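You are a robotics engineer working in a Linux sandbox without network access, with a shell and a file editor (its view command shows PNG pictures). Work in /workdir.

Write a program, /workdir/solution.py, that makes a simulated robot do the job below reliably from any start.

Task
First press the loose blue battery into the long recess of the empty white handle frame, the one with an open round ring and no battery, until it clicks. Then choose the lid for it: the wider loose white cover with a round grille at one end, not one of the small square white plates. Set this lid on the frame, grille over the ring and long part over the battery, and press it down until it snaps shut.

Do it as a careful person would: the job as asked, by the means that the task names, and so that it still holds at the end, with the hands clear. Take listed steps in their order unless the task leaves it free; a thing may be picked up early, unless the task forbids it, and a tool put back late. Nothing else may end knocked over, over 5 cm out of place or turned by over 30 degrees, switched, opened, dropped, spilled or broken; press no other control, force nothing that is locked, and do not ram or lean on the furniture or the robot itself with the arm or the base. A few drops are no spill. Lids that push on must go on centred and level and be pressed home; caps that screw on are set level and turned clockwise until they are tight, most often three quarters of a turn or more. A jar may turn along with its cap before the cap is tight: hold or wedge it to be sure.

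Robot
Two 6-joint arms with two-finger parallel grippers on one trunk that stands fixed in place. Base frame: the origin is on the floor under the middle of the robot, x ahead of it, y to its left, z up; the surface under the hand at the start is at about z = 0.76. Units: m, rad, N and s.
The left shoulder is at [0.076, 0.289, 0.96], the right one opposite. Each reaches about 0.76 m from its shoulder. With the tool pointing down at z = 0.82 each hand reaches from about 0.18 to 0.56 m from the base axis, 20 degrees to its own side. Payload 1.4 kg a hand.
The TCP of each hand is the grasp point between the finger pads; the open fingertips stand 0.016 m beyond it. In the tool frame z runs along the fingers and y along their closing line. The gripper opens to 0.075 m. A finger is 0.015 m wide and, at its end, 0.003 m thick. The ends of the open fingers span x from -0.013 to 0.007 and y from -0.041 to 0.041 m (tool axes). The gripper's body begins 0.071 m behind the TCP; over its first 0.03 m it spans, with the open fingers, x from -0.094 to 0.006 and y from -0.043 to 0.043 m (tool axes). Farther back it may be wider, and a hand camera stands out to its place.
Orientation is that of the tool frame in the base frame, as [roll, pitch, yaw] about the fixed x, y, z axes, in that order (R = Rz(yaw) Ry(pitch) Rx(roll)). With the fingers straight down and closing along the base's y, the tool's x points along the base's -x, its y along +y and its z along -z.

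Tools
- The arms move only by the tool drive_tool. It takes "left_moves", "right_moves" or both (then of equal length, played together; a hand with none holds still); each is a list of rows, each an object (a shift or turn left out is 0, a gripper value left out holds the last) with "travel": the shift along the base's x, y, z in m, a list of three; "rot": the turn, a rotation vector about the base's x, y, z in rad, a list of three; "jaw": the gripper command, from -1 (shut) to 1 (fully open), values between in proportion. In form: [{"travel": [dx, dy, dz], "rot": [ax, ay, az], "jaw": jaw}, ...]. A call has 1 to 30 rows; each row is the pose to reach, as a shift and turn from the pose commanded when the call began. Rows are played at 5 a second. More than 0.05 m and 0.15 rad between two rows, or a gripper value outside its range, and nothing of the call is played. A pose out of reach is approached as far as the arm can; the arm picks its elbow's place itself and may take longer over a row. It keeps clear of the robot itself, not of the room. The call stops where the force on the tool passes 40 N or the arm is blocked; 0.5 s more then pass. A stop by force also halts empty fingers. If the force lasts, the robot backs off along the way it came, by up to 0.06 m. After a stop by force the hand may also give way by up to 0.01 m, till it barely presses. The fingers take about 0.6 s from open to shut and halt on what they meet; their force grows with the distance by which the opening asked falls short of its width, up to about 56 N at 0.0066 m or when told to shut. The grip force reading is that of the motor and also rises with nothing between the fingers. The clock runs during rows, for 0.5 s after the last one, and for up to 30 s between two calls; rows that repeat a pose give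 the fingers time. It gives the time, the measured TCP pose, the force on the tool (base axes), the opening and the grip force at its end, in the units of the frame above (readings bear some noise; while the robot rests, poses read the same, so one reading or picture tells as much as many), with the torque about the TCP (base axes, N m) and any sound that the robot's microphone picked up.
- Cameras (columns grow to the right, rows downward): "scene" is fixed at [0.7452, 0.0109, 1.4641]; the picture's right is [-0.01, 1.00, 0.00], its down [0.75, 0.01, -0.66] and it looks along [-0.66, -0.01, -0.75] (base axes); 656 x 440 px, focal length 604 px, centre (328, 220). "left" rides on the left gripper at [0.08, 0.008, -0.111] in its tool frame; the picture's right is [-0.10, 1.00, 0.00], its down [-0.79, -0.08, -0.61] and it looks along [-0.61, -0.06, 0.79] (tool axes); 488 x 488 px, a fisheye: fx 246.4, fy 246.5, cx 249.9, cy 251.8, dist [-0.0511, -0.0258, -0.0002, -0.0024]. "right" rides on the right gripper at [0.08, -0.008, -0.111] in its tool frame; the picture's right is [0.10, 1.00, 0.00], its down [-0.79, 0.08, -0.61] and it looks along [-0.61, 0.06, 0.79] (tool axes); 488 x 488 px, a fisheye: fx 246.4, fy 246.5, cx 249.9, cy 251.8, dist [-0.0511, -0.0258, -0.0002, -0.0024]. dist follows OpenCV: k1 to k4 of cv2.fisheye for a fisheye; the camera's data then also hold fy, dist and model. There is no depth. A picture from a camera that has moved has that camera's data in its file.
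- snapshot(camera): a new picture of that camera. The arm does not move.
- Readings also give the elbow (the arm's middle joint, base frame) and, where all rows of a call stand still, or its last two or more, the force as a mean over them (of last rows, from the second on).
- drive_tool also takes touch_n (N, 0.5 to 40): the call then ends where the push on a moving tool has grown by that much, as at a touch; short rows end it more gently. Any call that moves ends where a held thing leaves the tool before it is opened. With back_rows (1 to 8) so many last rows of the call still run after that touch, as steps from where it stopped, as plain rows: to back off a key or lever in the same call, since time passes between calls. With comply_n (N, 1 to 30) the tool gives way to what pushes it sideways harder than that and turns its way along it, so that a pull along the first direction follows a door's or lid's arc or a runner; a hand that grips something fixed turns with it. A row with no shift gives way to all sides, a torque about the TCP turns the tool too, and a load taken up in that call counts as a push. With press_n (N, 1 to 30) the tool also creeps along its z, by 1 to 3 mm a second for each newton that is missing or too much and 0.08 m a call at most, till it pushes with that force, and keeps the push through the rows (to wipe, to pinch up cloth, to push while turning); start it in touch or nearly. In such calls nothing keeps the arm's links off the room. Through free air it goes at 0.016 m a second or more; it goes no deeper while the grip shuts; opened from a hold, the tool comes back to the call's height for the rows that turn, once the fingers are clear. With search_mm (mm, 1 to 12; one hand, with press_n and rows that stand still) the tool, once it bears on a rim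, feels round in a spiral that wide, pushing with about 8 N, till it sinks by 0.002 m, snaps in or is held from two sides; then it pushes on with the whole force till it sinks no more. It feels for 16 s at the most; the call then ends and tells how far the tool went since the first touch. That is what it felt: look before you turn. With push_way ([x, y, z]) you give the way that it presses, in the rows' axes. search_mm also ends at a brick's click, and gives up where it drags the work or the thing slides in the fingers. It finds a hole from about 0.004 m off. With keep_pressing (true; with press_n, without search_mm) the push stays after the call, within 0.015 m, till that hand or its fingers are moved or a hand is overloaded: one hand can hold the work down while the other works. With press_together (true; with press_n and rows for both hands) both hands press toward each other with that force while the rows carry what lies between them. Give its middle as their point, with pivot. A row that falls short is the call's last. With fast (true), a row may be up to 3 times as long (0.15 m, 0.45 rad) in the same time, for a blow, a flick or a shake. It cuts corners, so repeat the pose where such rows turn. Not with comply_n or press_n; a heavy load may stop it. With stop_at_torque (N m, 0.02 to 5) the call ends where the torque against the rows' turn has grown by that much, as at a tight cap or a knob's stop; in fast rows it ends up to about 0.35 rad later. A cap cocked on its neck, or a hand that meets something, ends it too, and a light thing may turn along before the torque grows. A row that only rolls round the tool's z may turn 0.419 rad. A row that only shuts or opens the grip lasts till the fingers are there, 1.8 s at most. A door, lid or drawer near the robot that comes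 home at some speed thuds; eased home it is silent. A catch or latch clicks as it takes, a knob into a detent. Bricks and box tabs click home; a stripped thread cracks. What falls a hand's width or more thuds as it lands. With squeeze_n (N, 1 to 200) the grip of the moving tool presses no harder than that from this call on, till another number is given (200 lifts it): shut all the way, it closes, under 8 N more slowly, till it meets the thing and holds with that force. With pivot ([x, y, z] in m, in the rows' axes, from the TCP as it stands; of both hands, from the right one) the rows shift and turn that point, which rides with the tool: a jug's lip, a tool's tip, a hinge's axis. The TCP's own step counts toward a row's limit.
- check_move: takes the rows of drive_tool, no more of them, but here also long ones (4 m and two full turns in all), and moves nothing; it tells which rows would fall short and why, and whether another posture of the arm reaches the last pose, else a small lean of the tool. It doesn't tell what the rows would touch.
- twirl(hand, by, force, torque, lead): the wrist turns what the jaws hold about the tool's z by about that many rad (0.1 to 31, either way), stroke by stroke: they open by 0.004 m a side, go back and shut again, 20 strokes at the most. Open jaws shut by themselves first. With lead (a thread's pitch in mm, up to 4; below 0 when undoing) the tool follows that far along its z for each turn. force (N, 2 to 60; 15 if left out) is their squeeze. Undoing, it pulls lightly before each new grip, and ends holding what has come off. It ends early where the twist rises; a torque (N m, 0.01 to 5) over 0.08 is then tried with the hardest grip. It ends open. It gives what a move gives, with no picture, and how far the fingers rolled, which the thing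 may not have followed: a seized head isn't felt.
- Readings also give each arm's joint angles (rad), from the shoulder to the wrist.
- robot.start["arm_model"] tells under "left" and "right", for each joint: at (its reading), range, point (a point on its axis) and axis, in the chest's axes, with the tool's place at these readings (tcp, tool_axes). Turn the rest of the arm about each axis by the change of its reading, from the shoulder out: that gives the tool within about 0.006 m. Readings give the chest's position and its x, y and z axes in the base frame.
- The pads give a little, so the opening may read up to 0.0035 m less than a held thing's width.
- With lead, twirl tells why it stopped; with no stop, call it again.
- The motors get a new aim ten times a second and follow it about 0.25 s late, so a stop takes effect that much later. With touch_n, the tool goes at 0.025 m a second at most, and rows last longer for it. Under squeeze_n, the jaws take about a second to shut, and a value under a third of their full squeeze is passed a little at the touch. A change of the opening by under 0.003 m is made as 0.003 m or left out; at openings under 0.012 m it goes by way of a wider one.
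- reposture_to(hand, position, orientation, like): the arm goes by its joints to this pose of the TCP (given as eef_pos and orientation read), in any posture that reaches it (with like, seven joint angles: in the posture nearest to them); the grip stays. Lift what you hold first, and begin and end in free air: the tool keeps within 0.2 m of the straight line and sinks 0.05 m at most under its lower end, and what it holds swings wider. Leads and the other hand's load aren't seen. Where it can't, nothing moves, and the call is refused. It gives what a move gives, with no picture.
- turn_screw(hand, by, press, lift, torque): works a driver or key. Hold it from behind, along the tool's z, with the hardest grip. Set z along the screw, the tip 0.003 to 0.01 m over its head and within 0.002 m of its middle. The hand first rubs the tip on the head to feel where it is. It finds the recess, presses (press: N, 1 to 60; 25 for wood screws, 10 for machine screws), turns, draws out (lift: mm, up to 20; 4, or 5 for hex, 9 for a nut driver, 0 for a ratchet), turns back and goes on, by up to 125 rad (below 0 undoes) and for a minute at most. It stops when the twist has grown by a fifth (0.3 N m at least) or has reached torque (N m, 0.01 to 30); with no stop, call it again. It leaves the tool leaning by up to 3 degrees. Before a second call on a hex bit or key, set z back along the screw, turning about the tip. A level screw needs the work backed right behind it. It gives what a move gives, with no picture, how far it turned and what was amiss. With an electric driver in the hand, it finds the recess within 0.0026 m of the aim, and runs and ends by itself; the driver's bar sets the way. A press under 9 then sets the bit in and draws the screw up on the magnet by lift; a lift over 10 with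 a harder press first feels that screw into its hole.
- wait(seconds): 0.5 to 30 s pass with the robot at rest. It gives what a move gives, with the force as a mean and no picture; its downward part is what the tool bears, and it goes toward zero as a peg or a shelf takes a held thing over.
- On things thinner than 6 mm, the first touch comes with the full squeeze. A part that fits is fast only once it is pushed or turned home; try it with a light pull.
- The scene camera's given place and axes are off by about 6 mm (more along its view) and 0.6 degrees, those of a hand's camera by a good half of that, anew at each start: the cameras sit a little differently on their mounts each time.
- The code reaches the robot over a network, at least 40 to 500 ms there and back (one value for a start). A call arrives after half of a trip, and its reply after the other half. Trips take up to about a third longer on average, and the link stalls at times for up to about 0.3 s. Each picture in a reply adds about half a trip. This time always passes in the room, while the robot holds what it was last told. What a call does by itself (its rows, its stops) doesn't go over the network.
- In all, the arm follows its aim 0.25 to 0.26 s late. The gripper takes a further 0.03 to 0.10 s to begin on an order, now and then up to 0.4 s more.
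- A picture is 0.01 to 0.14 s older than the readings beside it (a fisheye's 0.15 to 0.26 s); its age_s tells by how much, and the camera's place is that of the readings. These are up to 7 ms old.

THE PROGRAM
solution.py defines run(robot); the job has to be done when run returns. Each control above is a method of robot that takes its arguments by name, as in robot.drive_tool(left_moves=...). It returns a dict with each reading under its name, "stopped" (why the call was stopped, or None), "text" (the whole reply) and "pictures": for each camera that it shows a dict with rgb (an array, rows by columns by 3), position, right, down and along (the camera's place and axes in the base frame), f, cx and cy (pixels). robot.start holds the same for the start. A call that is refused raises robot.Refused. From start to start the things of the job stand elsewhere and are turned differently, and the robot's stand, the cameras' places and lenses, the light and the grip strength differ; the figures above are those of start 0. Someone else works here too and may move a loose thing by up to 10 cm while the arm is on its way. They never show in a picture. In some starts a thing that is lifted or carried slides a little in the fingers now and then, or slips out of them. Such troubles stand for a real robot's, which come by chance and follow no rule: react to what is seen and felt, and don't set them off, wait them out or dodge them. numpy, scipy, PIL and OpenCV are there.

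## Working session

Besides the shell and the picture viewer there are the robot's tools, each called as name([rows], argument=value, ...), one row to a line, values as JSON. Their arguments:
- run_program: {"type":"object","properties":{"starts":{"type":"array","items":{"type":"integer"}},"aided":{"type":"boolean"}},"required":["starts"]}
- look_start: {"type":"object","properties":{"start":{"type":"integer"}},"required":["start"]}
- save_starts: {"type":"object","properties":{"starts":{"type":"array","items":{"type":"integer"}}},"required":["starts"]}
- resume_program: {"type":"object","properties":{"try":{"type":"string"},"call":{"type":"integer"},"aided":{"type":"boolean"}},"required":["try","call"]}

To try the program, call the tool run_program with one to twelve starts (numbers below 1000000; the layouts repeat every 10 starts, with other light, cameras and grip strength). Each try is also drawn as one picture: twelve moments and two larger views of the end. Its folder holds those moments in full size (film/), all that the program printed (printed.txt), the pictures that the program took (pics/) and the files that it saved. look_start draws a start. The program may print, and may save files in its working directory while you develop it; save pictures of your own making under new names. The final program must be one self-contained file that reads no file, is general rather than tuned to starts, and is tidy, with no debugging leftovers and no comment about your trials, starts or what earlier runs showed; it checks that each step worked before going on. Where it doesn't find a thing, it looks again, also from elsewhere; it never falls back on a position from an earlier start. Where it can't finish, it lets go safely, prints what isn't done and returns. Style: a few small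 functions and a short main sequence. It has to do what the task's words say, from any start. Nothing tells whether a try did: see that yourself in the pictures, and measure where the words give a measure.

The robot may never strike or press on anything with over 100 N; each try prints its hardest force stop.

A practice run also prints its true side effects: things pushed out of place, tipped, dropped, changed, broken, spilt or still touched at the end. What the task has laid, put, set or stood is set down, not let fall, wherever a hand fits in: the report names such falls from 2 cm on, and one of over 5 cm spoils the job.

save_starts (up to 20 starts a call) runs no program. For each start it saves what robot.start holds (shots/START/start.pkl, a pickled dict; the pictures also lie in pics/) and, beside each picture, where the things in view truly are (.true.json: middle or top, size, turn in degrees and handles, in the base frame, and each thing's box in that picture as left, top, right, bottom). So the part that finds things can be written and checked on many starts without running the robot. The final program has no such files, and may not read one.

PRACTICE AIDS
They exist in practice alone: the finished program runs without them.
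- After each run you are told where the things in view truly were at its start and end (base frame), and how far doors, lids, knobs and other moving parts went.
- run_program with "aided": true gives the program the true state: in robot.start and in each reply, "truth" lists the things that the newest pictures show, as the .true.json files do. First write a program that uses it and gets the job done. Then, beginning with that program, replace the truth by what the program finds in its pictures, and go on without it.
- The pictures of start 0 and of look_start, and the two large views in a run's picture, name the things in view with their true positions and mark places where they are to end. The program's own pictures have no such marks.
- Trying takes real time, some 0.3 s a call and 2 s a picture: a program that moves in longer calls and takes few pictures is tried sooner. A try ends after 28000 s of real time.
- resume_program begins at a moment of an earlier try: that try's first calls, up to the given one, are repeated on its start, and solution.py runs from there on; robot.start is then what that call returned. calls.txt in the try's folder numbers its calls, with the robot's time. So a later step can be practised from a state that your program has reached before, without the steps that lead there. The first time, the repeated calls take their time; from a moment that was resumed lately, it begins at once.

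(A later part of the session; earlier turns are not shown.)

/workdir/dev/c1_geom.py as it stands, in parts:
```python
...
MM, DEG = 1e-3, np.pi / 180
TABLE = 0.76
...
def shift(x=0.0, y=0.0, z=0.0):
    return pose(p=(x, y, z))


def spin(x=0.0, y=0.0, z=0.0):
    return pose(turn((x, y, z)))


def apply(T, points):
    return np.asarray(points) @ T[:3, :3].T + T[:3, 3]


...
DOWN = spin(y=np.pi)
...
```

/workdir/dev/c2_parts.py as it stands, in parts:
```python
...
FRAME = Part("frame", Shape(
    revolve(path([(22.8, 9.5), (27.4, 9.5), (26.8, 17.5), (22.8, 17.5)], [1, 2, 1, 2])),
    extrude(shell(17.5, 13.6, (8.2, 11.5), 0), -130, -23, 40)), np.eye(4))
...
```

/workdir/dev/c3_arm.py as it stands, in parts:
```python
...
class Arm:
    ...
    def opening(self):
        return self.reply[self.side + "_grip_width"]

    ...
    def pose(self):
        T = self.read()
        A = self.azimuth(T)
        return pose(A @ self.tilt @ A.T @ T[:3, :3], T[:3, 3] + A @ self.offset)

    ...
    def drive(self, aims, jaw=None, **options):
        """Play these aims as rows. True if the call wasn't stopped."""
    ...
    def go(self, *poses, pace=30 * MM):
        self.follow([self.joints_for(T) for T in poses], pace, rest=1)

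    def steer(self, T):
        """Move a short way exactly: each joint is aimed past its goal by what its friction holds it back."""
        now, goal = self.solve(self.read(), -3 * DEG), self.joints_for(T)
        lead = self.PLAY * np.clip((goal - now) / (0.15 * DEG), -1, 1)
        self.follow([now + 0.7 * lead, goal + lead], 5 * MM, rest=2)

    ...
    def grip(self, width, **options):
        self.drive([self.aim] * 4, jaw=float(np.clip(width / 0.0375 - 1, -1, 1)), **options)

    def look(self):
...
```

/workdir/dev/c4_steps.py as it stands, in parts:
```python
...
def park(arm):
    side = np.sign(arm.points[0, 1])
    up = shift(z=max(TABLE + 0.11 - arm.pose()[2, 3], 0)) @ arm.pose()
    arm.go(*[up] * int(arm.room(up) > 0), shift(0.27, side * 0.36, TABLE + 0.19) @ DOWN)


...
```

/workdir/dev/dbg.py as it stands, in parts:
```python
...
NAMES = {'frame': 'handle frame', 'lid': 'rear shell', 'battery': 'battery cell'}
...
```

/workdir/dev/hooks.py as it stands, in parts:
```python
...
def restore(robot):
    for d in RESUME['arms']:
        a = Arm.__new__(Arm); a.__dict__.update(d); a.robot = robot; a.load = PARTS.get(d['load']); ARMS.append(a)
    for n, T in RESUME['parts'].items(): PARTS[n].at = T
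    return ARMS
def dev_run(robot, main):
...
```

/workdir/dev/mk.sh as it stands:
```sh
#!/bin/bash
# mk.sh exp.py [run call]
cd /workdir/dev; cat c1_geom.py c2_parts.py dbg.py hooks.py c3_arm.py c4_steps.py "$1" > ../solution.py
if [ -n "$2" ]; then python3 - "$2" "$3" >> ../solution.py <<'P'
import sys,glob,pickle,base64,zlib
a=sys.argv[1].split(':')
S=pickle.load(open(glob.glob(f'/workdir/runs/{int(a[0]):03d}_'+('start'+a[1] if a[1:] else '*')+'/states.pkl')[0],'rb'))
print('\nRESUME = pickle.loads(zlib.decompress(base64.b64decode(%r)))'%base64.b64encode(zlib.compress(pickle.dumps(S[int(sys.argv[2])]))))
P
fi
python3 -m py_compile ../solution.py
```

```bash
cd /workdir; cat runs/037_start13/out.txt | cut -c1-260
```

```text
 93 t125.3 r p[ 266. -362.  950.] off[-4. -2. -0.] F[ 0.  1. -2.] w74.5   F[323.   5.] 179 r[-50.5   0.   24. ] y0 t0 z-1
 94 t126.7 r p[ 266. -362.  950.] off[-4. -2. -0.] F[ 0.  1. -1.] w74.5   F[323.   5.] 179 r[-50.5   0.   24. ] y0 t0 z-1
 95 t128.3 l p[272. 360. 948.] off[ 2.  0. -2.] F[-1.  1. -1.] w60.5   F[323.   5.] 179 r[-50.5   0.   24. ] y0 t0 z-1
 96 t132.2 l p[438.   5. 852.] off[1. 2. 3.] F[-11.   8.  -1.] w60.5   F[323.   5.] 179 r[-50.5   0.   24. ] y0 t0 z-1
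 98 t133.5 l p[438.   4. 805.] off[0. 1. 6.] F[ 2. -0.  1.] w60.5   F[323.   5.] 179 r[-50.5   0.   24. ] y0 t0 z-1
 99 t135.9 l p[437.   3. 779.] off[1. 1. 6.] F[-6.  4.  1.] w60.5   F[323.   5.] 179 r[-50.5   0.   24. ] y0 t0 z-1
101 t137.6 l p[436.   3. 779.] off[0. 0. 6.] F[-4.  4.  1.] w37.4   F[323.   3.] -178 r[-50.5  -0.   24. ] y-1 t0 z-1
102 t139.2 l p[437.   3. 779.] off[ 1. -0.  5.] F[ 4. -2.  3.] w33.5   F[323.  -1.] -176 r[-50.5  -0.1  24. ] y0 t1 z-1
    handle frame [0.374, 0.003, 0.771] 94.0 1
    rear shell [0.373, 0.003, 0.784] 94.0 1
103 t140.4 l p[435.   4. 819.] off[ -2.   1. -10.] F[ 7. -3. -2.] w33.5   F[322.  -1.] -176 r[-50.5  -0.1  63. ] y0 t1 z37
    handle frame [0.373, 0.003, 0.81] 94.0 1
    rear shell [0.372, 0.003, 0.823] 94.0 1
Room 0.4363323129985824
104 t142.8 l p[439.  17. 874.] off[ 1.  1. -9.] F[ 6. -2. -2.] w33.5   F[322.   5.] -172 
    handle frame [0.373, 0.012, 0.874] 98.0 44
    rear shell [0.373, 0.021, 0.884] 98.0 44
Room 0.4363323129985824 [[-1.    0.01  0.    0.38]
 [ 0.01  0.69  0.73  0.01]
 [ 0.01  0.73 -0.69  0.87]
 [ 0.    0.    0.    1.  ]]
106 t146.1 r p[376. -40. 918.] off[-2. -3. -1.] F[-4. -1.  0.] w74.5   F[322.   6.] -173 
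108 t147.5 r p[377. -10. 896.] off[-2. -2.  5.] F[-2. -0.  1.] w74.5   F[322.   6.] -173 
110 t148.8 r p[375.  12. 874.] off[-3. -2.  3.] F[-3. -2.  0.] w74.5   F[322.   6.] -173 
112 t150.7 r p[378.  18. 881.] off[-0.  4. 10.] F[-1. -1.  1.] w34.9   F[324.   4.] -173 
113 t152.1 r p[378.  20. 883.] off[-0.  6. 12.] F[0. 1. 1.] w26.3   F[324.   3.] -173 
    handle frame [0.375, 0.009, 0.871] 97.0 44
    rear shell [0.374, 0.018, 0.881] 96.0 44
114 t158.3 r p[378.  20. 883.] off[-0.  6. 12.] F[-1.  2.  1.] w24.8  ['heard: snap'] F[324.   4.] -173 
115 t159.7 r p[378.  20. 883.] off[-0.  6. 12.] F[-0. -0.  1.] w24.8   F[324.   4.] -173 
    handle frame [0.375, 0.01, 0.872] 97.0 44
    rear shell [0.373, 0.018, 0.881] 97.0 44
SNAP True clock: 159.7
left_eef_pos: [0.4378, 0.0174, 0.8726]
left_orientation: [-2.341, -0.008, 3.128]
left_contact_force: [3.8, -1.7, -2.5]
left_mean force: [3.57, -2.36, -2.67]
left_wrist_torque: [0.08, -0.02, 0.04]
left_grip_width: 0.0331
left_finger_force: 50.8
left_joint angles: [0.368, 0.738, 0.0, 1.468, 0.599, 0.831, 0.49]
left_elbow: [0.2439, 0.229, 1.1551]
right_eef_pos: [0.3759, 0.0148, 0.8828]
right_orientation: [2.23, 0.042, -3.135]
right_contact_force: [-0.2, -0.1, 1.2]
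right_mean force: [-1.31, 0.29, 1.45]
right_wrist_torque: [-0.05, -0.09, 0.15]
right_grip_width: 0.0248
right_finger_force: 50.6
right_joint angles: [0.475, 0.524, 0.0, 1.873, 0.19, 0.805, 0.675]
right_elbow: [0.195, -0.2299, 1.1892]
right joints allow a turn about the tool's z of: [1.396, -2.793]
chest position: [-0.0, -0.0, 0.9599]
chest axes: [[1.0, 0.0, 0.0], [0.0, 1.0, 0.0], [0.0, 0.0, 1.0]]
```

View /workdir/runs/037_start13/film.png

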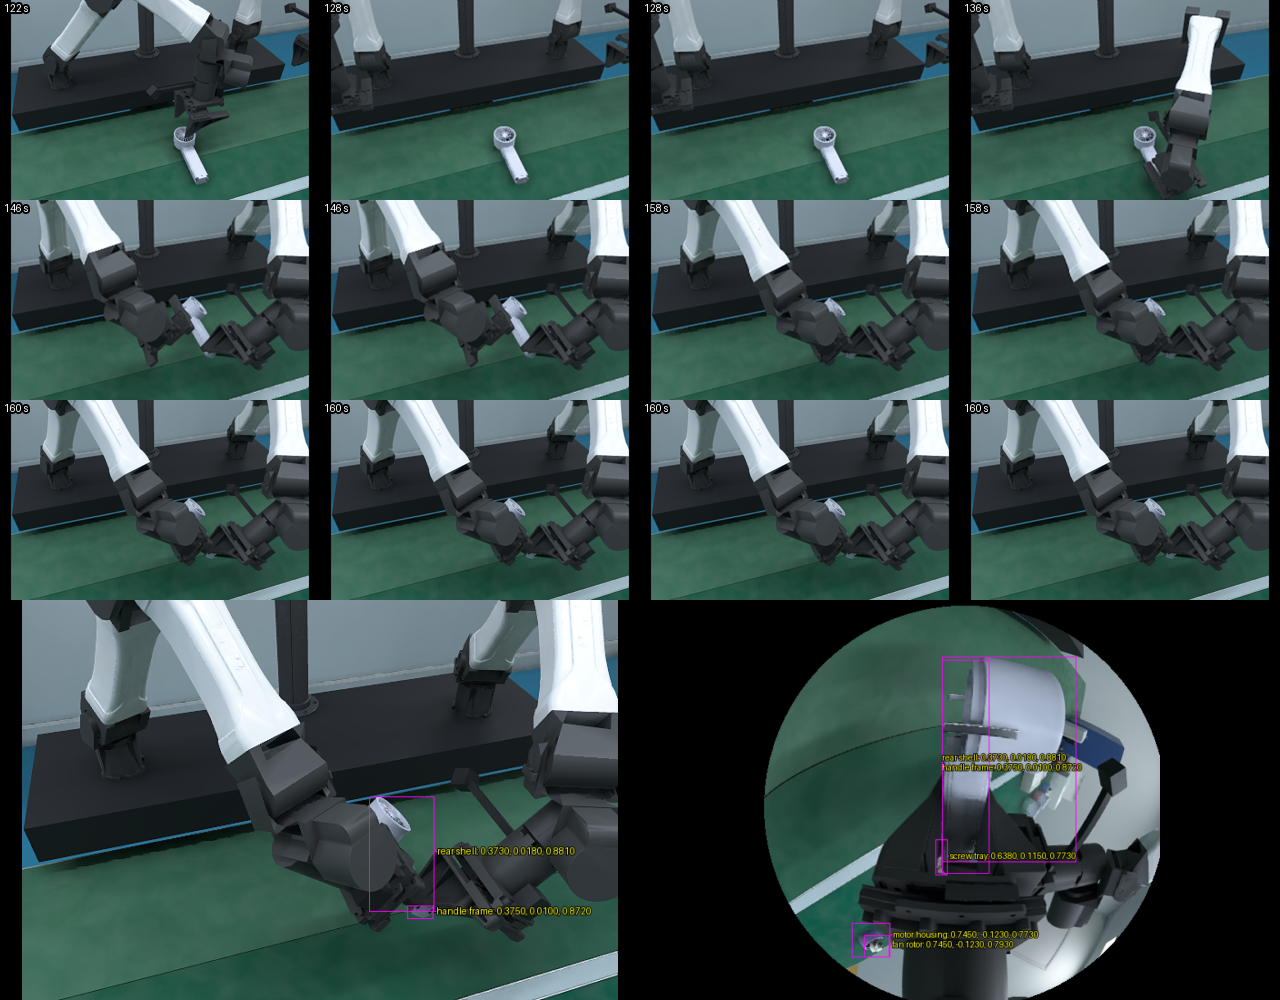

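```bash
cd /workdir; cat dev/e19.py dev/e23.py; cat > dev/e26.py <<'P'

def run(robot):
    dev_run(robot, main)

def main(robot):
    arms = restore(robot); L, R = arms
    R.snapped = False
    for f in 8, 12, 16, 20, 24, 28, 32, 36, 40, 44, 48, 52, 200:
        R.grip(0.0, squeeze_n=f)
        print('Force', f, R.reply['clock'], R.reply['right_finger_force'], R.opening(), R.snapped)
        if R.snapped: break
    R.look()
P
bash dev/mk.sh e26.py 37:13 112
```

```text
def run(robot):
    dev_run(robot, main)

def tr(arm):
    print('    ', ' | '.join('%s %s y%s t%s %s'%(t['name'][:1],t['centre'],t['yaw'],t['tilt'],t['foot_top_z']) for n in NAMES.values() for t in arm.reply['truth'] if t['name']==n))

def main(robot):
    arms = restore(robot); L, R = arms
    F = FRAME.at; L.snapped = R.snapped = False
    R.grip(0.0); L.grip(0.0)
    def top(arm, x, h):
        s = 1 if arm is L else -1
        return shift(*apply(F, [x * MM, 0, h * MM])) @ spin(x=-s * 28 * DEG) @ DOWN @ shift(0.0, 0, -0.016)
    R.go(shift(z=0.02) @ R.pose(), top(R, -50, 80)); R.go(top(R, -50, 42)); R.look(); R.steer(top(R, -50, 28))
    L.go(shift(y=0.1) @ top(L, -95, 80), top(L, -95, 50)); L.look(); L.steer(top(L, -95, 28))
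    for n in 10, 20, 30:
        for arm in R, L:
            arm.drive([arm.aim] * 15, press_n=n, keep_pressing=True, push_way=[0, 0, -1]); tr(arm)
            print('SNAP', n, arm.snapped, arm.reply['left_contact_force'], arm.reply['right_contact_force'], arm.stop)
            if arm.snapped: return


def run(robot):
    dev_run(robot, main)

def tr(arm):
    print('    ', ' | '.join('%s %s y%s t%s %s'%(t['name'][:1],t['centre'],t['yaw'],t['tilt'],t['foot_top_z']) for n in NAMES.values() for t in arm.reply['truth'] if t['name']==n))

def main(robot):
    arms = restore(robot); L, R = arms
    F = FRAME.at; L.snapped = R.snapped = False
    R.grip(0.0); L.grip(0.0)
    def top(arm, x, h):
        s = 1 if arm is L else -1
        return shift(*apply(F, [x * MM, 0, h * MM])) @ spin(x=-s * 20 * DEG) @ DOWN @ shift(0.0, 0, -0.016)
    R.go(shift(z=0.02) @ R.pose(), top(R, 0, 90)); R.go(top(R, 0, 66)); R.look(); R.steer(top(R, 0, 50))
    L.go(shift(y=0.1) @ top(L, -105, 80), top(L, -105, 50)); L.look(); L.steer(top(L, -105, 28))
    for arm, n in (L, 4), (R, 10), (R, 25), (L, 12), (L, 25):
        arm.drive([arm.aim] * 15, press_n=n, keep_pressing=True, push_way=[0, 0, -1]); tr(arm)
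        print('SNAP', n, arm.snapped, arm.stop)
        if arm.snapped: return
    for d in (0.01, 0, 0), (-0.02, 0, 0), (0.01, 0.01, 0), (0, -0.02, 0):
        L.drive([shift(*np.multiply(d, i / 6)) @ L.aim for i in range(1, 7)], press_n=15, keep_pressing=True, push_way=[0, 0, -1]); tr(L)
        print('SNAP', L.snapped)
```

resume_program(try="037_start13", call=112, aided=true)

```text
start 13: the program ran to its end; ended at 171 s after 13 calls; force stops 0; side effects: frame tipped; frame was pushed out of place; frame is still touched; shell is still touched; picture: runs/038_start13/film.png
truly, at the start (base frame, m): handle frame middle [0.369, 0.003, 0.771], turned 90.0 degrees; rear shell middle [0.387, -0.2, 0.779], turned 90.0 degrees; battery cell middle [0.335, 0.17, 0.769], turned 90.0 degrees; screw tray middle [0.619, 0.028, 0.773], turned 94.0 degrees; screw tray middle [0.638, 0.115, 0.773], turned 96.0 degrees; driver bit middle [0.623, 0.315, 0.778], turned to 0.0 degrees (shut 0.0, open 360.0); vane wheel middle [0.438, 0.47, 0.783], turned to 0.0 degrees (shut 0.0, open 360.0); fan rotor middle [0.588, -0.422, 0.793], turned to 0.0 degrees (shut 0.0, open 360.0); motor housing middle [0.588, -0.422, 0.773], turned -135.0 degrees
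truly, at the end (base frame, m): handle frame middle [0.373, 0.008, 0.869], turned 98.0 degrees; rear shell middle [0.371, 0.016, 0.878], turned 98.0 degrees; screw tray middle [0.619, 0.028, 0.773], turned 94.0 degrees; screw tray middle [0.638, 0.115, 0.773], turned 96.0 degrees; fan rotor middle [0.745, -0.123, 0.793], turned to 0.0 degrees (shut 0.0, open 360.0); motor housing middle [0.745, -0.123, 0.773], turned 142.0 degrees
truly, parts that move: driver bit turns from 0 (shut) to 360 (open) degrees: 0 at the start, 0 to 0 on the way, 0 at the end; vane wheel turns from 0 (shut) to 360 (open) degrees: 0 at the start, 0 to 0 on the way, 0 at the end; fan rotor turns from 0 (shut) to 360 (open) degrees: 0 at the start, 0 to 0 on the way, 0 at the end; driver lever turns from 0 (shut) to 7 (open) degrees: -0 at the start, -0 to -0 on the way, -0 at the end
Force 8 156.9 8.4 0.0281 False
Force 12 158.3 7.8 0.0281 False
Force 16 159.7 13.9 0.0281 False
Force 20 161.1 18.3 0.0274 False
Force 24 162.4 21.3 0.0266 False
Force 28 164.3 25.1 0.0263 False
Force 32 165.7 28.6 0.0259 False
Force 36 167.1 28.6 0.0259 False
Force 40 168.5 38.5 0.0256 False
Force 44 169.8 38.8 0.0252 False
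Force 48 171.2 50.5 0.0248 True
```

```bash
cd /workdir; cat > dev/e27.py <<'P'

def run(robot):
    dev_run(robot, main)

def tr(arm):
    th = arm.reply['truth']
    c = {t['name']: np.array(t['centre']) for t in th if t['name'] in NAMES.values()}
    if len(c) >= 2 and 'handle frame' in c and 'rear shell' in c: print('D', (c['rear shell'] - c['handle frame']) * 1000)

def main(robot):
    arms = restore(robot); L, R = arms
    R.snapped = False
    R.grip(0.0, squeeze_n=8); cv2.imwrite('a0.png', R.look().rgb[..., ::-1])
    R.grip(0.0, squeeze_n=30); cv2.imwrite('a1.png', R.look().rgb[..., ::-1])
    R.grip(0.0, squeeze_n=200); cv2.imwrite('a2.png', R.look().rgb[..., ::-1])
    print('SNAP', R.snapped)
    R.grip(0.034); cv2.imwrite('a3.png', R.look().rgb[..., ::-1])
    R.grip(0.075); R.go(R.pose() @ shift(z=-0.03)); cv2.imwrite('a4.png', R.look().rgb[..., ::-1])
    R.go(R.pose() @ shift(z=-0.05)); park(R)
    F = FRAME.at
    hold = shift(-0.115, 0, 0.019) @ spin(z=np.pi) @ DOWN
    L.go(shift(z=0.06) @ F @ hold); L.go(shift(z=0.01) @ F @ hold); L.steer(F @ hold); L.grip(0.06); L.go(shift(z=0.06) @ F @ hold)
    print([t for t in L.reply['truth'] if t['name'] in NAMES.values()])
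    for k, (x, y) in enumerate(((0.345, -0.085), (0.42, -0.085))):
        T = shift(x, y, TABLE + 0.05) @ spin(x=-48 * DEG) @ spin(z=-90 * DEG) @ DOWN
        L.grip(0.075); L.go(shift(z=0.07) @ T, T)
        cv2.imwrite(f'side{k}.png', L.look().rgb[..., ::-1])
        L.go(shift(z=0.07) @ T)
P
bash dev/mk.sh e27.py 37:13 112
```

```text
(no output)
```

resume_program(try="037_start13", call=112, aided=true)

```text
start 13: the program ran to its end; ended at 190 s after 27 calls; force stops 0; side effects: none; picture: runs/039_start13/film.png
truly, at the start (base frame, m): handle frame middle [0.369, 0.003, 0.771], turned 90.0 degrees; rear shell middle [0.387, -0.2, 0.779], turned 90.0 degrees; battery cell middle [0.335, 0.17, 0.769], turned 90.0 degrees; screw tray middle [0.619, 0.028, 0.773], turned 94.0 degrees; screw tray middle [0.638, 0.115, 0.773], turned 96.0 degrees; driver bit middle [0.623, 0.315, 0.778], turned to 0.0 degrees (shut 0.0, open 360.0); vane wheel middle [0.438, 0.47, 0.783], turned to 0.0 degrees (shut 0.0, open 360.0); fan rotor middle [0.588, -0.422, 0.793], turned to 0.0 degrees (shut 0.0, open 360.0); motor housing middle [0.588, -0.422, 0.773], turned -135.0 degrees
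truly, at the end (base frame, m): handle frame middle [0.377, 0.012, 0.771], turned 94.0 degrees; rear shell middle [0.375, 0.012, 0.784], turned 94.0 degrees; fan button middle [0.362, 0.029, 0.769], slid to -0.0 (shut 0.0, open 0.001); screw tray middle [0.619, 0.028, 0.773], turned 94.0 degrees; screw tray middle [0.638, 0.115, 0.773], turned 96.0 degrees; fan rotor middle [0.745, -0.123, 0.793], turned to 0.0 degrees (shut 0.0, open 360.0); motor housing middle [0.745, -0.123, 0.773], turned 142.0 degrees; fan rotor middle [0.588, -0.422, 0.793], turned to 0.0 degrees (shut 0.0, open 360.0); motor housing middle [0.588, -0.422, 0.773], turned -135.0 degrees
truly, parts that move: driver bit turns from 0 (shut) to 360 (open) degrees: 0 at the start, 0 to 0 on the way, 0 at the end; vane wheel turns from 0 (shut) to 360 (open) degrees: 0 at the start, 0 to 0 on the way, 0 at the end; fan rotor turns from 0 (shut) to 360 (open) degrees: 0 at the start, 0 to 0 on the way, 0 at the end; driver lever turns from 0 (shut) to 7 (open) degrees: -0 at the start, -0 to -0 on the way, -0 at the end; fan button slides from 0 (shut) to 1 (open) mm: -0 at the start, -0 to -0 on the way, -0 at the end; fan rotor turns from 0 (shut) to 360 (open) degrees: 0 at the start, 0 to 0 on the way, 0 at the end; fan rotor turns from 0 (shut) to 360 (open) degrees: 0 at the start, 0 to 0 on the way, 0 at the end
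[ WARN:0@11.446] global loadsave.cpp:1063 imwrite_ Unsupported depth image for selected encoder is fallbacked to CV_8U.
SNAP True
```

```bash
cd /workdir; cut -c1-220 runs/039_start13/out.txt; python3 - <<'P'
import cv2,numpy as np
ims=[cv2.imread(f'runs/039_start13/a{k}.png') for k in range(4)]
ims=[cv2.resize(i[50:290,200:380],None,fx=2.7,fy=2.7,interpolation=cv2.INTER_CUBIC) for i in ims]
a=np.hstack(ims)
ims=[cv2.imread(f'runs/039_start13/side{k}.png') for k in (0,1)]
b=np.hstack([cv2.resize(i[50:290,60:420],None,fx=2.7,fy=2.7,interpolation=cv2.INTER_CUBIC) for i in ims])
cv2.imwrite('pics/m1.png',np.vstack([a,b[::-1,::-1]]))
P
```

```text
113 t156.9 r p[378.  18. 880.] off[-0.  4.  9.] F[-2.  0.  0.] w28.1 {'squeeze_n': 8}  F[323.  -2.] -172 
115 t158.4 r p[378.  19. 880.] off[-0.  5.  9.] F[-1.  1.  2.] w25.9 {'squeeze_n': 30}  F[323.  -0.] -172 
117 t159.9 r p[378.  19. 881.] off[-0.  5. 10.] F[-1.  0.  1.] w24.8 {'squeeze_n': 200} ['heard: snap'] F[322.   1.] -172 
SNAP True
119 t161.7 r p[379.  18. 879.] off[0. 4. 8.] F[-0.  0.  2.] w33.8   F[322.   1.] -172 
121 t163.4 r p[379.  16. 877.] off[0. 2. 6.] F[-1. -2.  2.] w74.9   F[322.   1.] -172 
122 t164.6 r p[378.  -5. 894.] off[-1.  1. -3.] F[ 2.  2. -2.] w74.9   F[322.   1.] -172 
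124 t165.9 r p[376. -39. 918.] off[ -1.   2. -10.] F[ 3.  0. -2.] w74.9   F[323.   1.] -172 
125 t169.3 r p[ 271. -355.  948.] off[ 1.  4. -2.] F[-2.  1. -2.] w74.9   F[323.   1.] -172 
126 t171.7 l p[438.  14. 839.] off[2. 1. 0.] F[-10.   7.  -2.] w33.1   F[324.   9.] -176 r[-49.5  -0.1  77. ] y0 t5 z46
127 t172.9 l p[439.  13. 793.] off[ 3. -0.  4.] F[-0.  0.  1.] w33.1   F[325.   8.] -176 r[-49.5  -0.1  31. ] y0 t5 z-1
128 t174.8 l p[438.  12. 788.] off[ 6. -1. 16.] F[ 2. -1.  4.] w33.1   F[325.   8.] -176 r[-49.5  -0.1  28. ] y0 t4 z-2
129 t176.4 l p[434.  14. 779.] off[2. 1. 6.] F[ 1. -0.  1.] w60.5   F[326.   8.] -176 r[-49.5  -0.1  24. ] y0 t0 z-1
130 t177.8 l p[435.  15. 831.] off[-1.  2. -8.] F[ 3. -1. -2.] w60.5   F[326.   8.] -176 r[-49.5  -0.1  24. ] y0 t0 z-1
[{'name': 'handle frame', 'centre': [0.377, 0.012, 0.771], 'size': [0.054, 0.157, 0.021], 'yaw': 94.0, 'tilt': 0, 'foot_top_z': [0.76, 0.782]}, {'name': 'rear shell', 'centre': [0.375, 0.012, 0.784], 'size': [0.062, 0.16
131 t179.4 l p[435.  15. 832.] off[-1.  2. -7.] F[ 5. -3. -1.] w74.9   F[326.   8.] -176 r[-49.5  -0.1  24. ] y0 t0 z-1
132 t183.6 l p[349. -86. 813.] off[ 4. -1.  3.] F[ 1. -0.  2.] w74.9   F[326.   8.] -176 r[-49.5  -0.1  24. ] y0 t0 z-1
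134 t185.1 l p[345. -83. 873.] off[-0.  2. -7.] F[-0. -0. -2.] w74.9   F[326.   8.] -176 r[-49.5  -0.1  24. ] y0 t0 z-1
135 t186.5 l p[345. -83. 873.] off[-0.  2. -7.] F[ 0. -0. -2.] w74.9   F[326.   8.] -176 r[-49.5  -0.1  24. ] y0 t0 z-1
136 t188.7 l p[421. -88. 816.] off[ 1. -3.  6.] F[ 0. -1.  2.] w74.9   F[326.   8.] -176 r[-49.5  -0.1  24. ] y0 t0 z-1
138 t190.2 l p[417. -83. 872.] off[-3.  2. -8.] F[-2.  0. -2.] w74.9   F[326.   8.] -176 r[-49.5  -0.1  24. ] y0 t0 z-1
```

View /workdir/pics/m1.png

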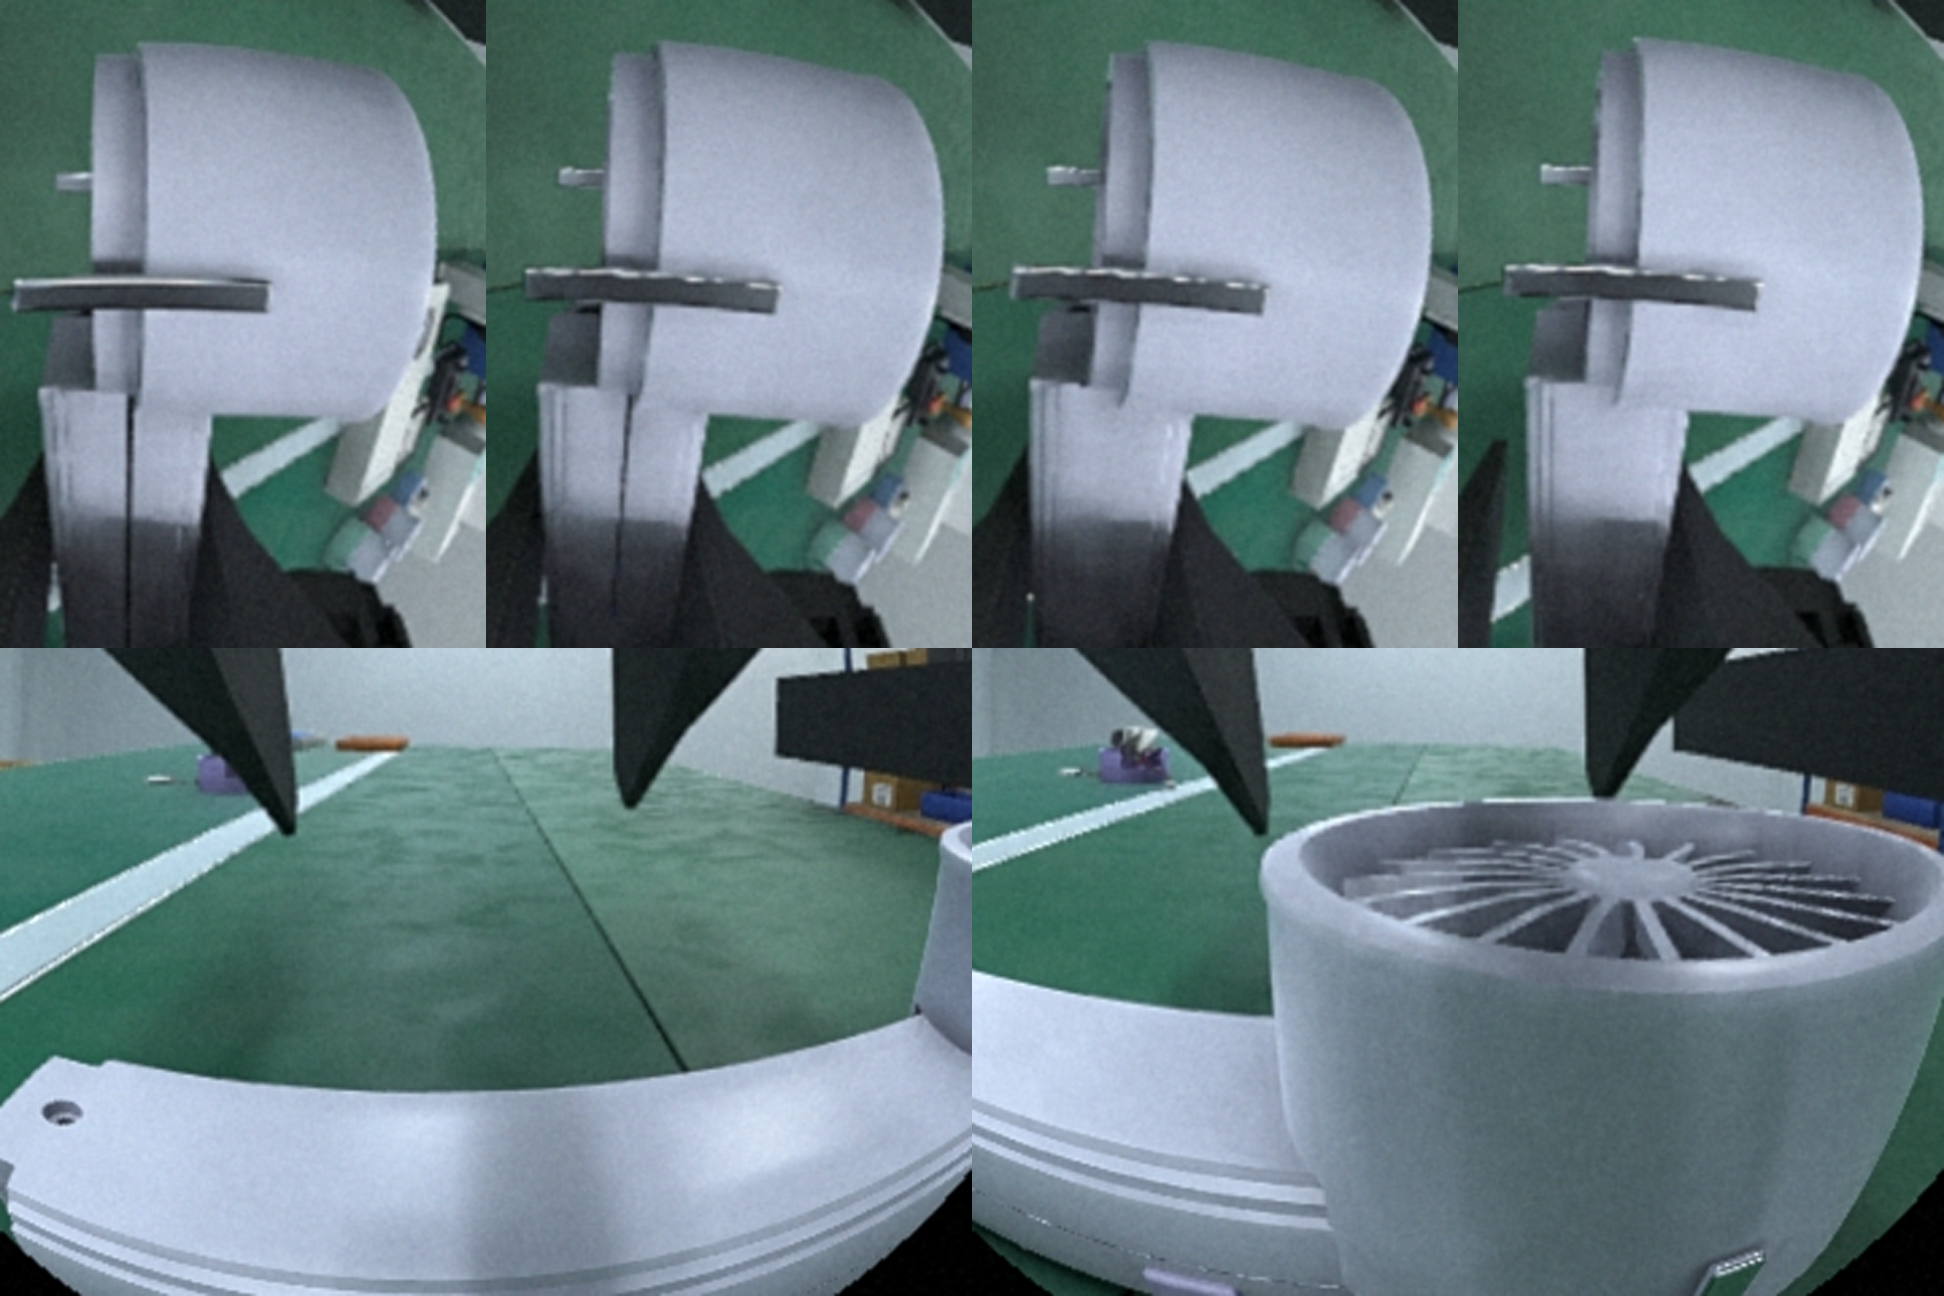

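```bash
cd /workdir; cat > dev/e26.py <<'P'

def run(robot):
    dev_run(robot, main)

def main(robot):
    arms = restore(robot); L, R = arms
    R.snapped = False
    R.grip(0.0, squeeze_n=8); cv2.imwrite('a0.png', R.look().rgb[..., ::-1].astype(np.uint8))
    L.grip(0.05)
    for k, f in enumerate((8, 14, 18, 22, 26, 30, 34, 38, 42, 46, 50, 200)):
        R.grip(0.0, squeeze_n=f)
        cv2.imwrite(f'a{k+1}.png', R.look().rgb[..., ::-1].astype(np.uint8))
        print('Force', f, R.reply['right_finger_force'], R.opening(), R.snapped or L.snapped)
        if R.snapped: break
P
bash dev/mk.sh e26.py 37:13 112
```

```text
(no output)
```

resume_program(try="037_start13", call=112, aided=true)

```text
start 13: the program ran to its end; ended at 172 s after 22 calls; force stops 0; side effects: frame tipped; frame was pushed out of place; frame is still touched; shell is still touched; picture: runs/040_start13/film.png
truly, at the start (base frame, m): handle frame middle [0.369, 0.003, 0.771], turned 90.0 degrees; rear shell middle [0.387, -0.2, 0.779], turned 90.0 degrees; battery cell middle [0.335, 0.17, 0.769], turned 90.0 degrees; screw tray middle [0.619, 0.028, 0.773], turned 94.0 degrees; screw tray middle [0.638, 0.115, 0.773], turned 96.0 degrees; driver bit middle [0.623, 0.315, 0.778], turned to 0.0 degrees (shut 0.0, open 360.0); vane wheel middle [0.438, 0.47, 0.783], turned to 0.0 degrees (shut 0.0, open 360.0); fan rotor middle [0.588, -0.422, 0.793], turned to 0.0 degrees (shut 0.0, open 360.0); motor housing middle [0.588, -0.422, 0.773], turned -135.0 degrees
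truly, at the end (base frame, m): handle frame middle [0.374, 0.009, 0.859], turned 96.0 degrees; rear shell middle [0.373, 0.017, 0.868], turned 96.0 degrees; screw tray middle [0.619, 0.028, 0.773], turned 94.0 degrees; screw tray middle [0.638, 0.115, 0.773], turned 96.0 degrees; fan rotor middle [0.745, -0.123, 0.793], turned to 0.0 degrees (shut 0.0, open 360.0); motor housing middle [0.745, -0.123, 0.773], turned 142.0 degrees; driver bit middle [0.623, 0.315, 0.778], turned to 0.0 degrees (shut 0.0, open 360.0); driver lever middle [0.719, 0.347, 0.802], turned to -0.0 degrees (shut 0.0, open 7.0)
truly, parts that move: driver bit turns from 0 (shut) to 360 (open) degrees: 0 at the start, 0 to 0 on the way, 0 at the end; vane wheel turns from 0 (shut) to 360 (open) degrees: 0 at the start, 0 to 0 on the way, 0 at the end; fan rotor turns from 0 (shut) to 360 (open) degrees: 0 at the start, 0 to 0 on the way, 0 at the end; driver lever turns from 0 (shut) to 7 (open) degrees: -0 at the start, -0 to -0 on the way, -0 at the end
Force 8 10.8 0.0256 True
Force 14 10.1 0.0256 True
Force 18 14.7 0.0256 True
Force 22 19.3 0.0256 True
Force 26 24.6 0.0252 True
Force 30 30.1 0.0252 True
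Force 34 30.1 0.0252 True
Force 38 30.4 0.0252 True
Force 42 38.2 0.0248 True
```

```bash
cd /workdir; cut -c1-220 runs/040_start13/out.txt; python3 - <<'P'
import cv2,numpy as np,glob
n=len(glob.glob('runs/040_start13/a*.png'))
ims=[cv2.imread(f'runs/040_start13/a{k}.png') for k in range(n)]
ims=[cv2.resize(i[130:330,205:295],None,fx=3,fy=3,interpolation=cv2.INTER_CUBIC) for i in ims]
while len(ims)%7: ims.append(ims[0]*0)
cv2.imwrite('pics/m1.png',np.vstack([np.hstack(ims[i:i+7]) for i in range(0,len(ims),7)]))
P
```

```text
113 t156.9 r p[378.  18. 880.] off[-0.  4.  9.] F[-2.  0.  0.] w28.1 {'squeeze_n': 8}  F[323.  -2.] -172 
115 t158.6 l p[439.  17. 874.] off[ 1.  0. -9.] F[ 4. -1. -2.] w50.4   F[322.   3.] -173 
116 t160.0 r p[378.  16. 877.] off[-0.  2.  6.] F[-3. -1.  0.] w25.6 {'squeeze_n': 8}  F[322.   3.] -173 
Force 8 10.8 0.0256 True
118 t161.5 r p[378.  16. 877.] off[-0.  2.  6.] F[-2. -0.  0.] w25.6 {'squeeze_n': 14}  F[322.   3.] -173 
Force 14 10.1 0.0256 True
120 t163.0 r p[378.  15. 877.] off[-0.  1.  6.] F[-3. -0.  2.] w25.6 {'squeeze_n': 18}  F[322.   3.] -173 
Force 18 14.7 0.0256 True
122 t164.5 r p[378.  15. 876.] off[-0.  1.  5.] F[-3. -1. -0.] w25.6 {'squeeze_n': 22}  F[322.   3.] -173 
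Force 22 19.3 0.0256 True
124 t166.1 r p[379.  15. 876.] off[-0.  1.  5.] F[-0. -1.  0.] w25.2 {'squeeze_n': 26}  F[323.   3.] -174 
Force 26 24.6 0.0252 True
126 t167.6 r p[379.  15. 876.] off[0. 1. 5.] F[-2. -2.  1.] w25.2 {'squeeze_n': 30}  F[323.   3.] -174 
Force 30 30.1 0.0252 True
128 t169.1 r p[379.  15. 876.] off[0. 1. 5.] F[-2. -1.  1.] w25.2 {'squeeze_n': 34}  F[323.   3.] -174 
Force 34 30.1 0.0252 True
130 t170.6 r p[379.  15. 876.] off[0. 1. 5.] F[-2. -1.  1.] w25.2 {'squeeze_n': 38}  F[323.   3.] -174 
Force 38 30.4 0.0252 True
132 t172.1 r p[379.  15. 875.] off[0. 1. 4.] F[1. 0. 1.] w24.8 {'squeeze_n': 42} ['heard: snap'] F[323.   4.] -174 
Force 42 38.2 0.0248 True
```

View /workdir/pics/m1.png

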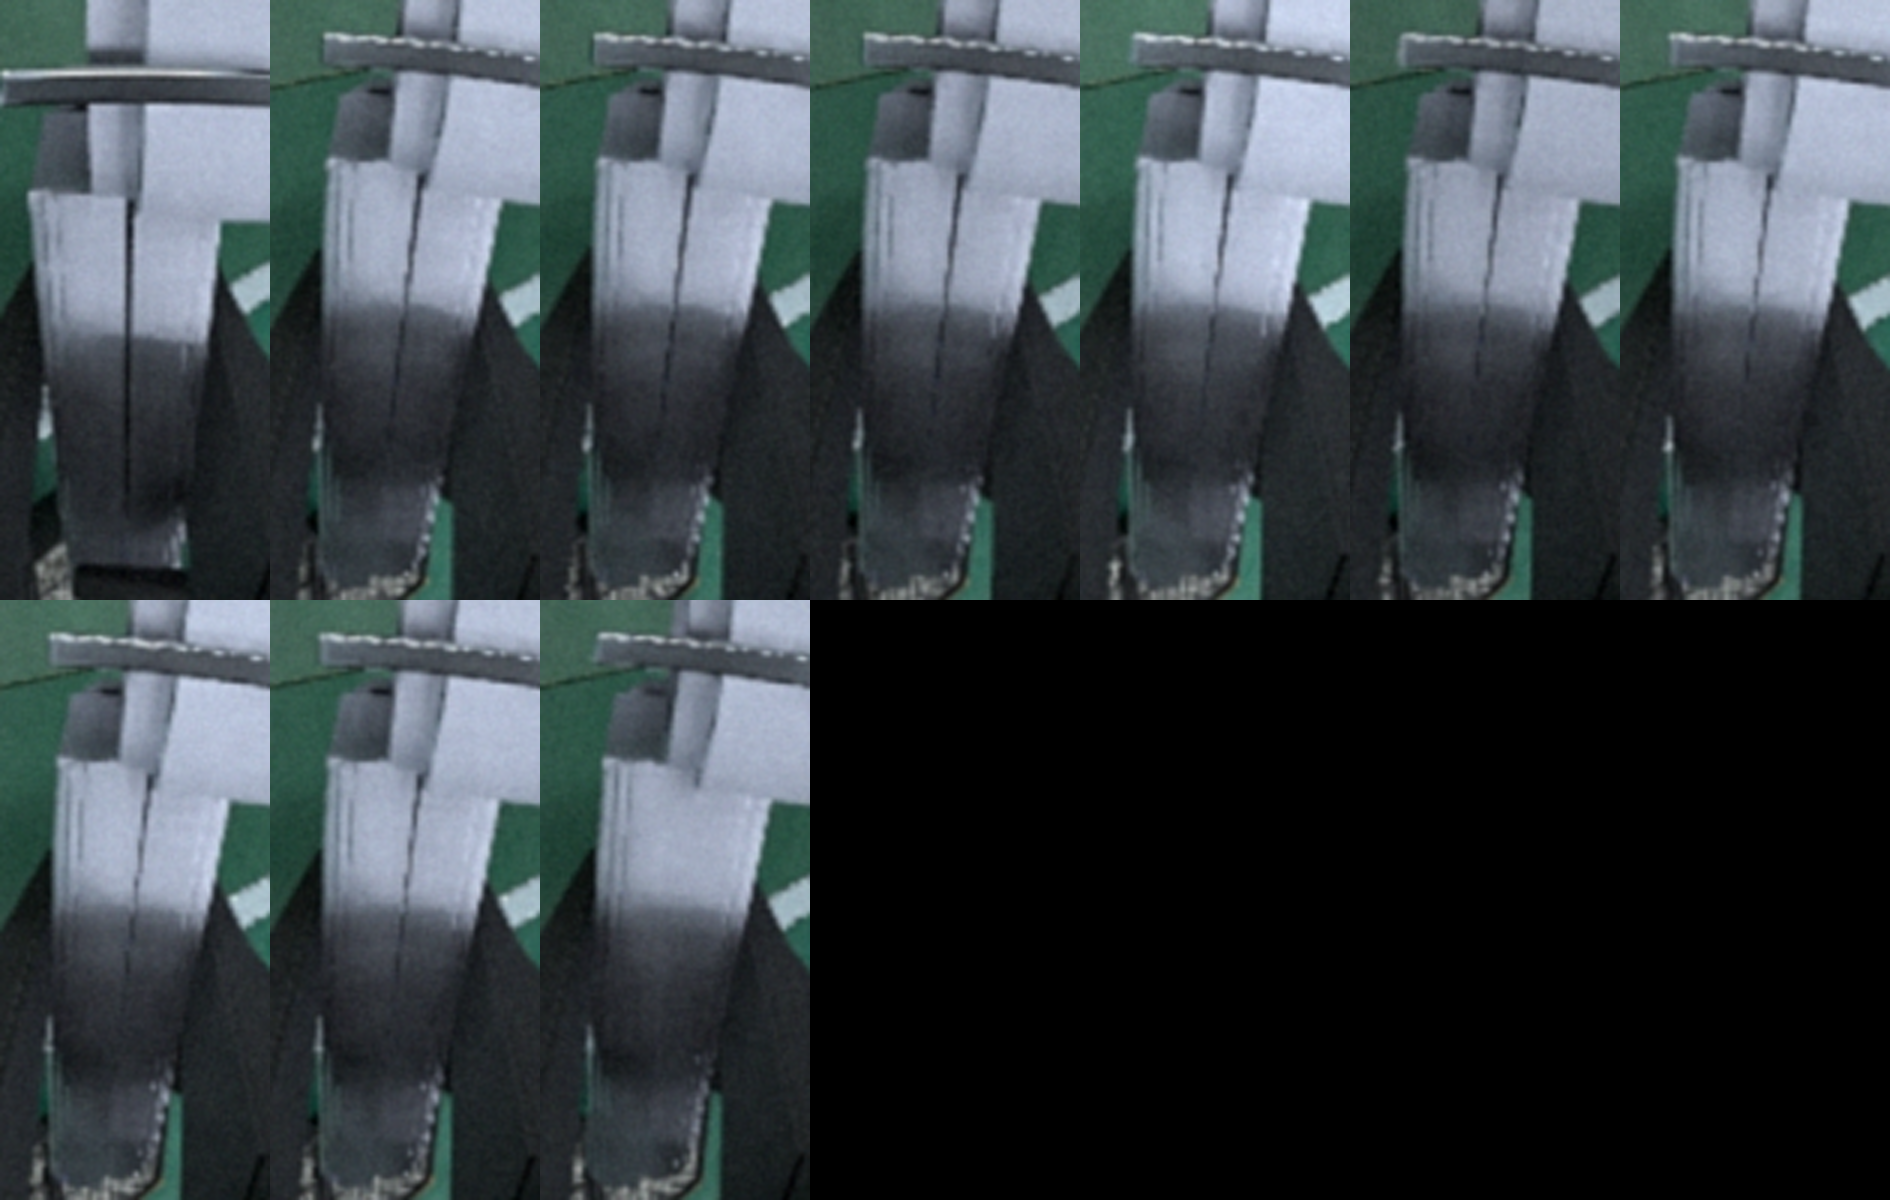

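```bash
cd /workdir; cat > dev/e28.py <<'P'

def run(robot):
    dev_run(robot, main)

def tr(arm):
    print('    ', ' | '.join('%s %s y%s t%s %s'%(t['name'][:1],t['centre'],t['yaw'],t['tilt'],t['foot_top_z']) for n in NAMES.values() for t in arm.reply['truth'] if t['name']==n))

def main(robot):
    arms = restore(robot); L, R = arms
    F = FRAME.at; L.snapped = R.snapped = False
    R.grip(0.0); L.grip(0.0)
    def top(arm, x, h):
        s = 1 if arm is L else -1
        return shift(*apply(F, [x * MM, 0, h * MM])) @ spin(x=-s * 28 * DEG) @ DOWN @ shift(0.0, 0, -0.016)
    R.go(shift(z=0.02) @ R.pose(), top(R, 0, 90)); R.go(top(R, 0, 66)); R.look(); R.steer(top(R, 0, 50))
    L.go(shift(y=0.1) @ top(L, -45, 80), top(L, -45, 50)); L.look(); L.steer(top(L, -45, 28))
    for arm, n in (L, 10), (R, 10), (L, 18), (R, 18), (L, 24), (R, 24), (L, 30), (R, 30):
        arm.drive([arm.aim] * 15, press_n=n, keep_pressing=True, push_way=[0, 0, -1]); tr(arm)
        print('SNAP', n, arm.snapped, arm.stop, arm.reply['left_contact_force'], arm.reply['right_contact_force'])
        if arm.snapped: return
P
bash dev/mk.sh e28.py 21:13 92
```

```text
(no output)
```

resume_program(try="021_start13", call=92, aided=true)

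```text
start 13: the program ran to its end; ended at 167 s after 18 calls; force stops 0; side effects: shell is still touched; picture: runs/041_start13/film.png
truly, at the start (base frame, m): handle frame middle [0.369, 0.003, 0.771], turned 90.0 degrees; rear shell middle [0.387, -0.2, 0.779], turned 90.0 degrees; battery cell middle [0.335, 0.17, 0.769], turned 90.0 degrees; screw tray middle [0.619, 0.028, 0.773], turned 94.0 degrees; screw tray middle [0.638, 0.115, 0.773], turned 96.0 degrees; driver bit middle [0.623, 0.315, 0.778], turned to 0.0 degrees (shut 0.0, open 360.0); vane wheel middle [0.438, 0.47, 0.783], turned to 0.0 degrees (shut 0.0, open 360.0); fan rotor middle [0.588, -0.422, 0.793], turned to 0.0 degrees (shut 0.0, open 360.0); motor housing middle [0.588, -0.422, 0.773], turned -135.0 degrees
truly, at the end (base frame, m): handle frame middle [0.375, -0.001, 0.77], turned 83.0 degrees; rear shell middle [0.374, -0.001, 0.783], turned 82.0 degrees; screw tray middle [0.638, 0.115, 0.773], turned 96.0 degrees; driver bit middle [0.623, 0.315, 0.778], turned to 0.0 degrees (shut 0.0, open 360.0); fan rotor middle [0.745, -0.123, 0.793], turned to 0.0 degrees (shut 0.0, open 360.0); motor housing middle [0.745, -0.123, 0.773], turned 142.0 degrees
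truly, parts that move: driver bit turns from 0 (shut) to 360 (open) degrees: 0 at the start, 0 to 0 on the way, 0 at the end; vane wheel turns from 0 (shut) to 360 (open) degrees: 0 at the start, 0 to 0 on the way, 0 at the end; fan rotor turns from 0 (shut) to 360 (open) degrees: 0 at the start, 0 to 0 on the way, 0 at the end
SNAP 10 False None [-2.5, 5.0, 11.2] [-2.7, -3.1, 6.0]
SNAP 10 False None [-2.4, 6.3, 12.3] [-1.6, -5.1, 11.8]
SNAP 18 False None [-1.5, 9.6, 20.0] [-2.0, -5.6, 12.6]
SNAP 18 False None [-2.5, 10.2, 19.7] [-1.0, -7.9, 18.9]
SNAP 24 False None [-5.0, 13.3, 25.0] [-1.2, -10.0, 19.8]
SNAP 24 False None [-4.6, 14.1, 25.1] [-2.5, -14.3, 25.1]
SNAP 30 False None [-3.5, 17.3, 29.9] [-2.3, -12.9, 26.0]
SNAP 30 False None [-2.4, 17.2, 29.4] [-2.9, -16.6, 29.7]
```

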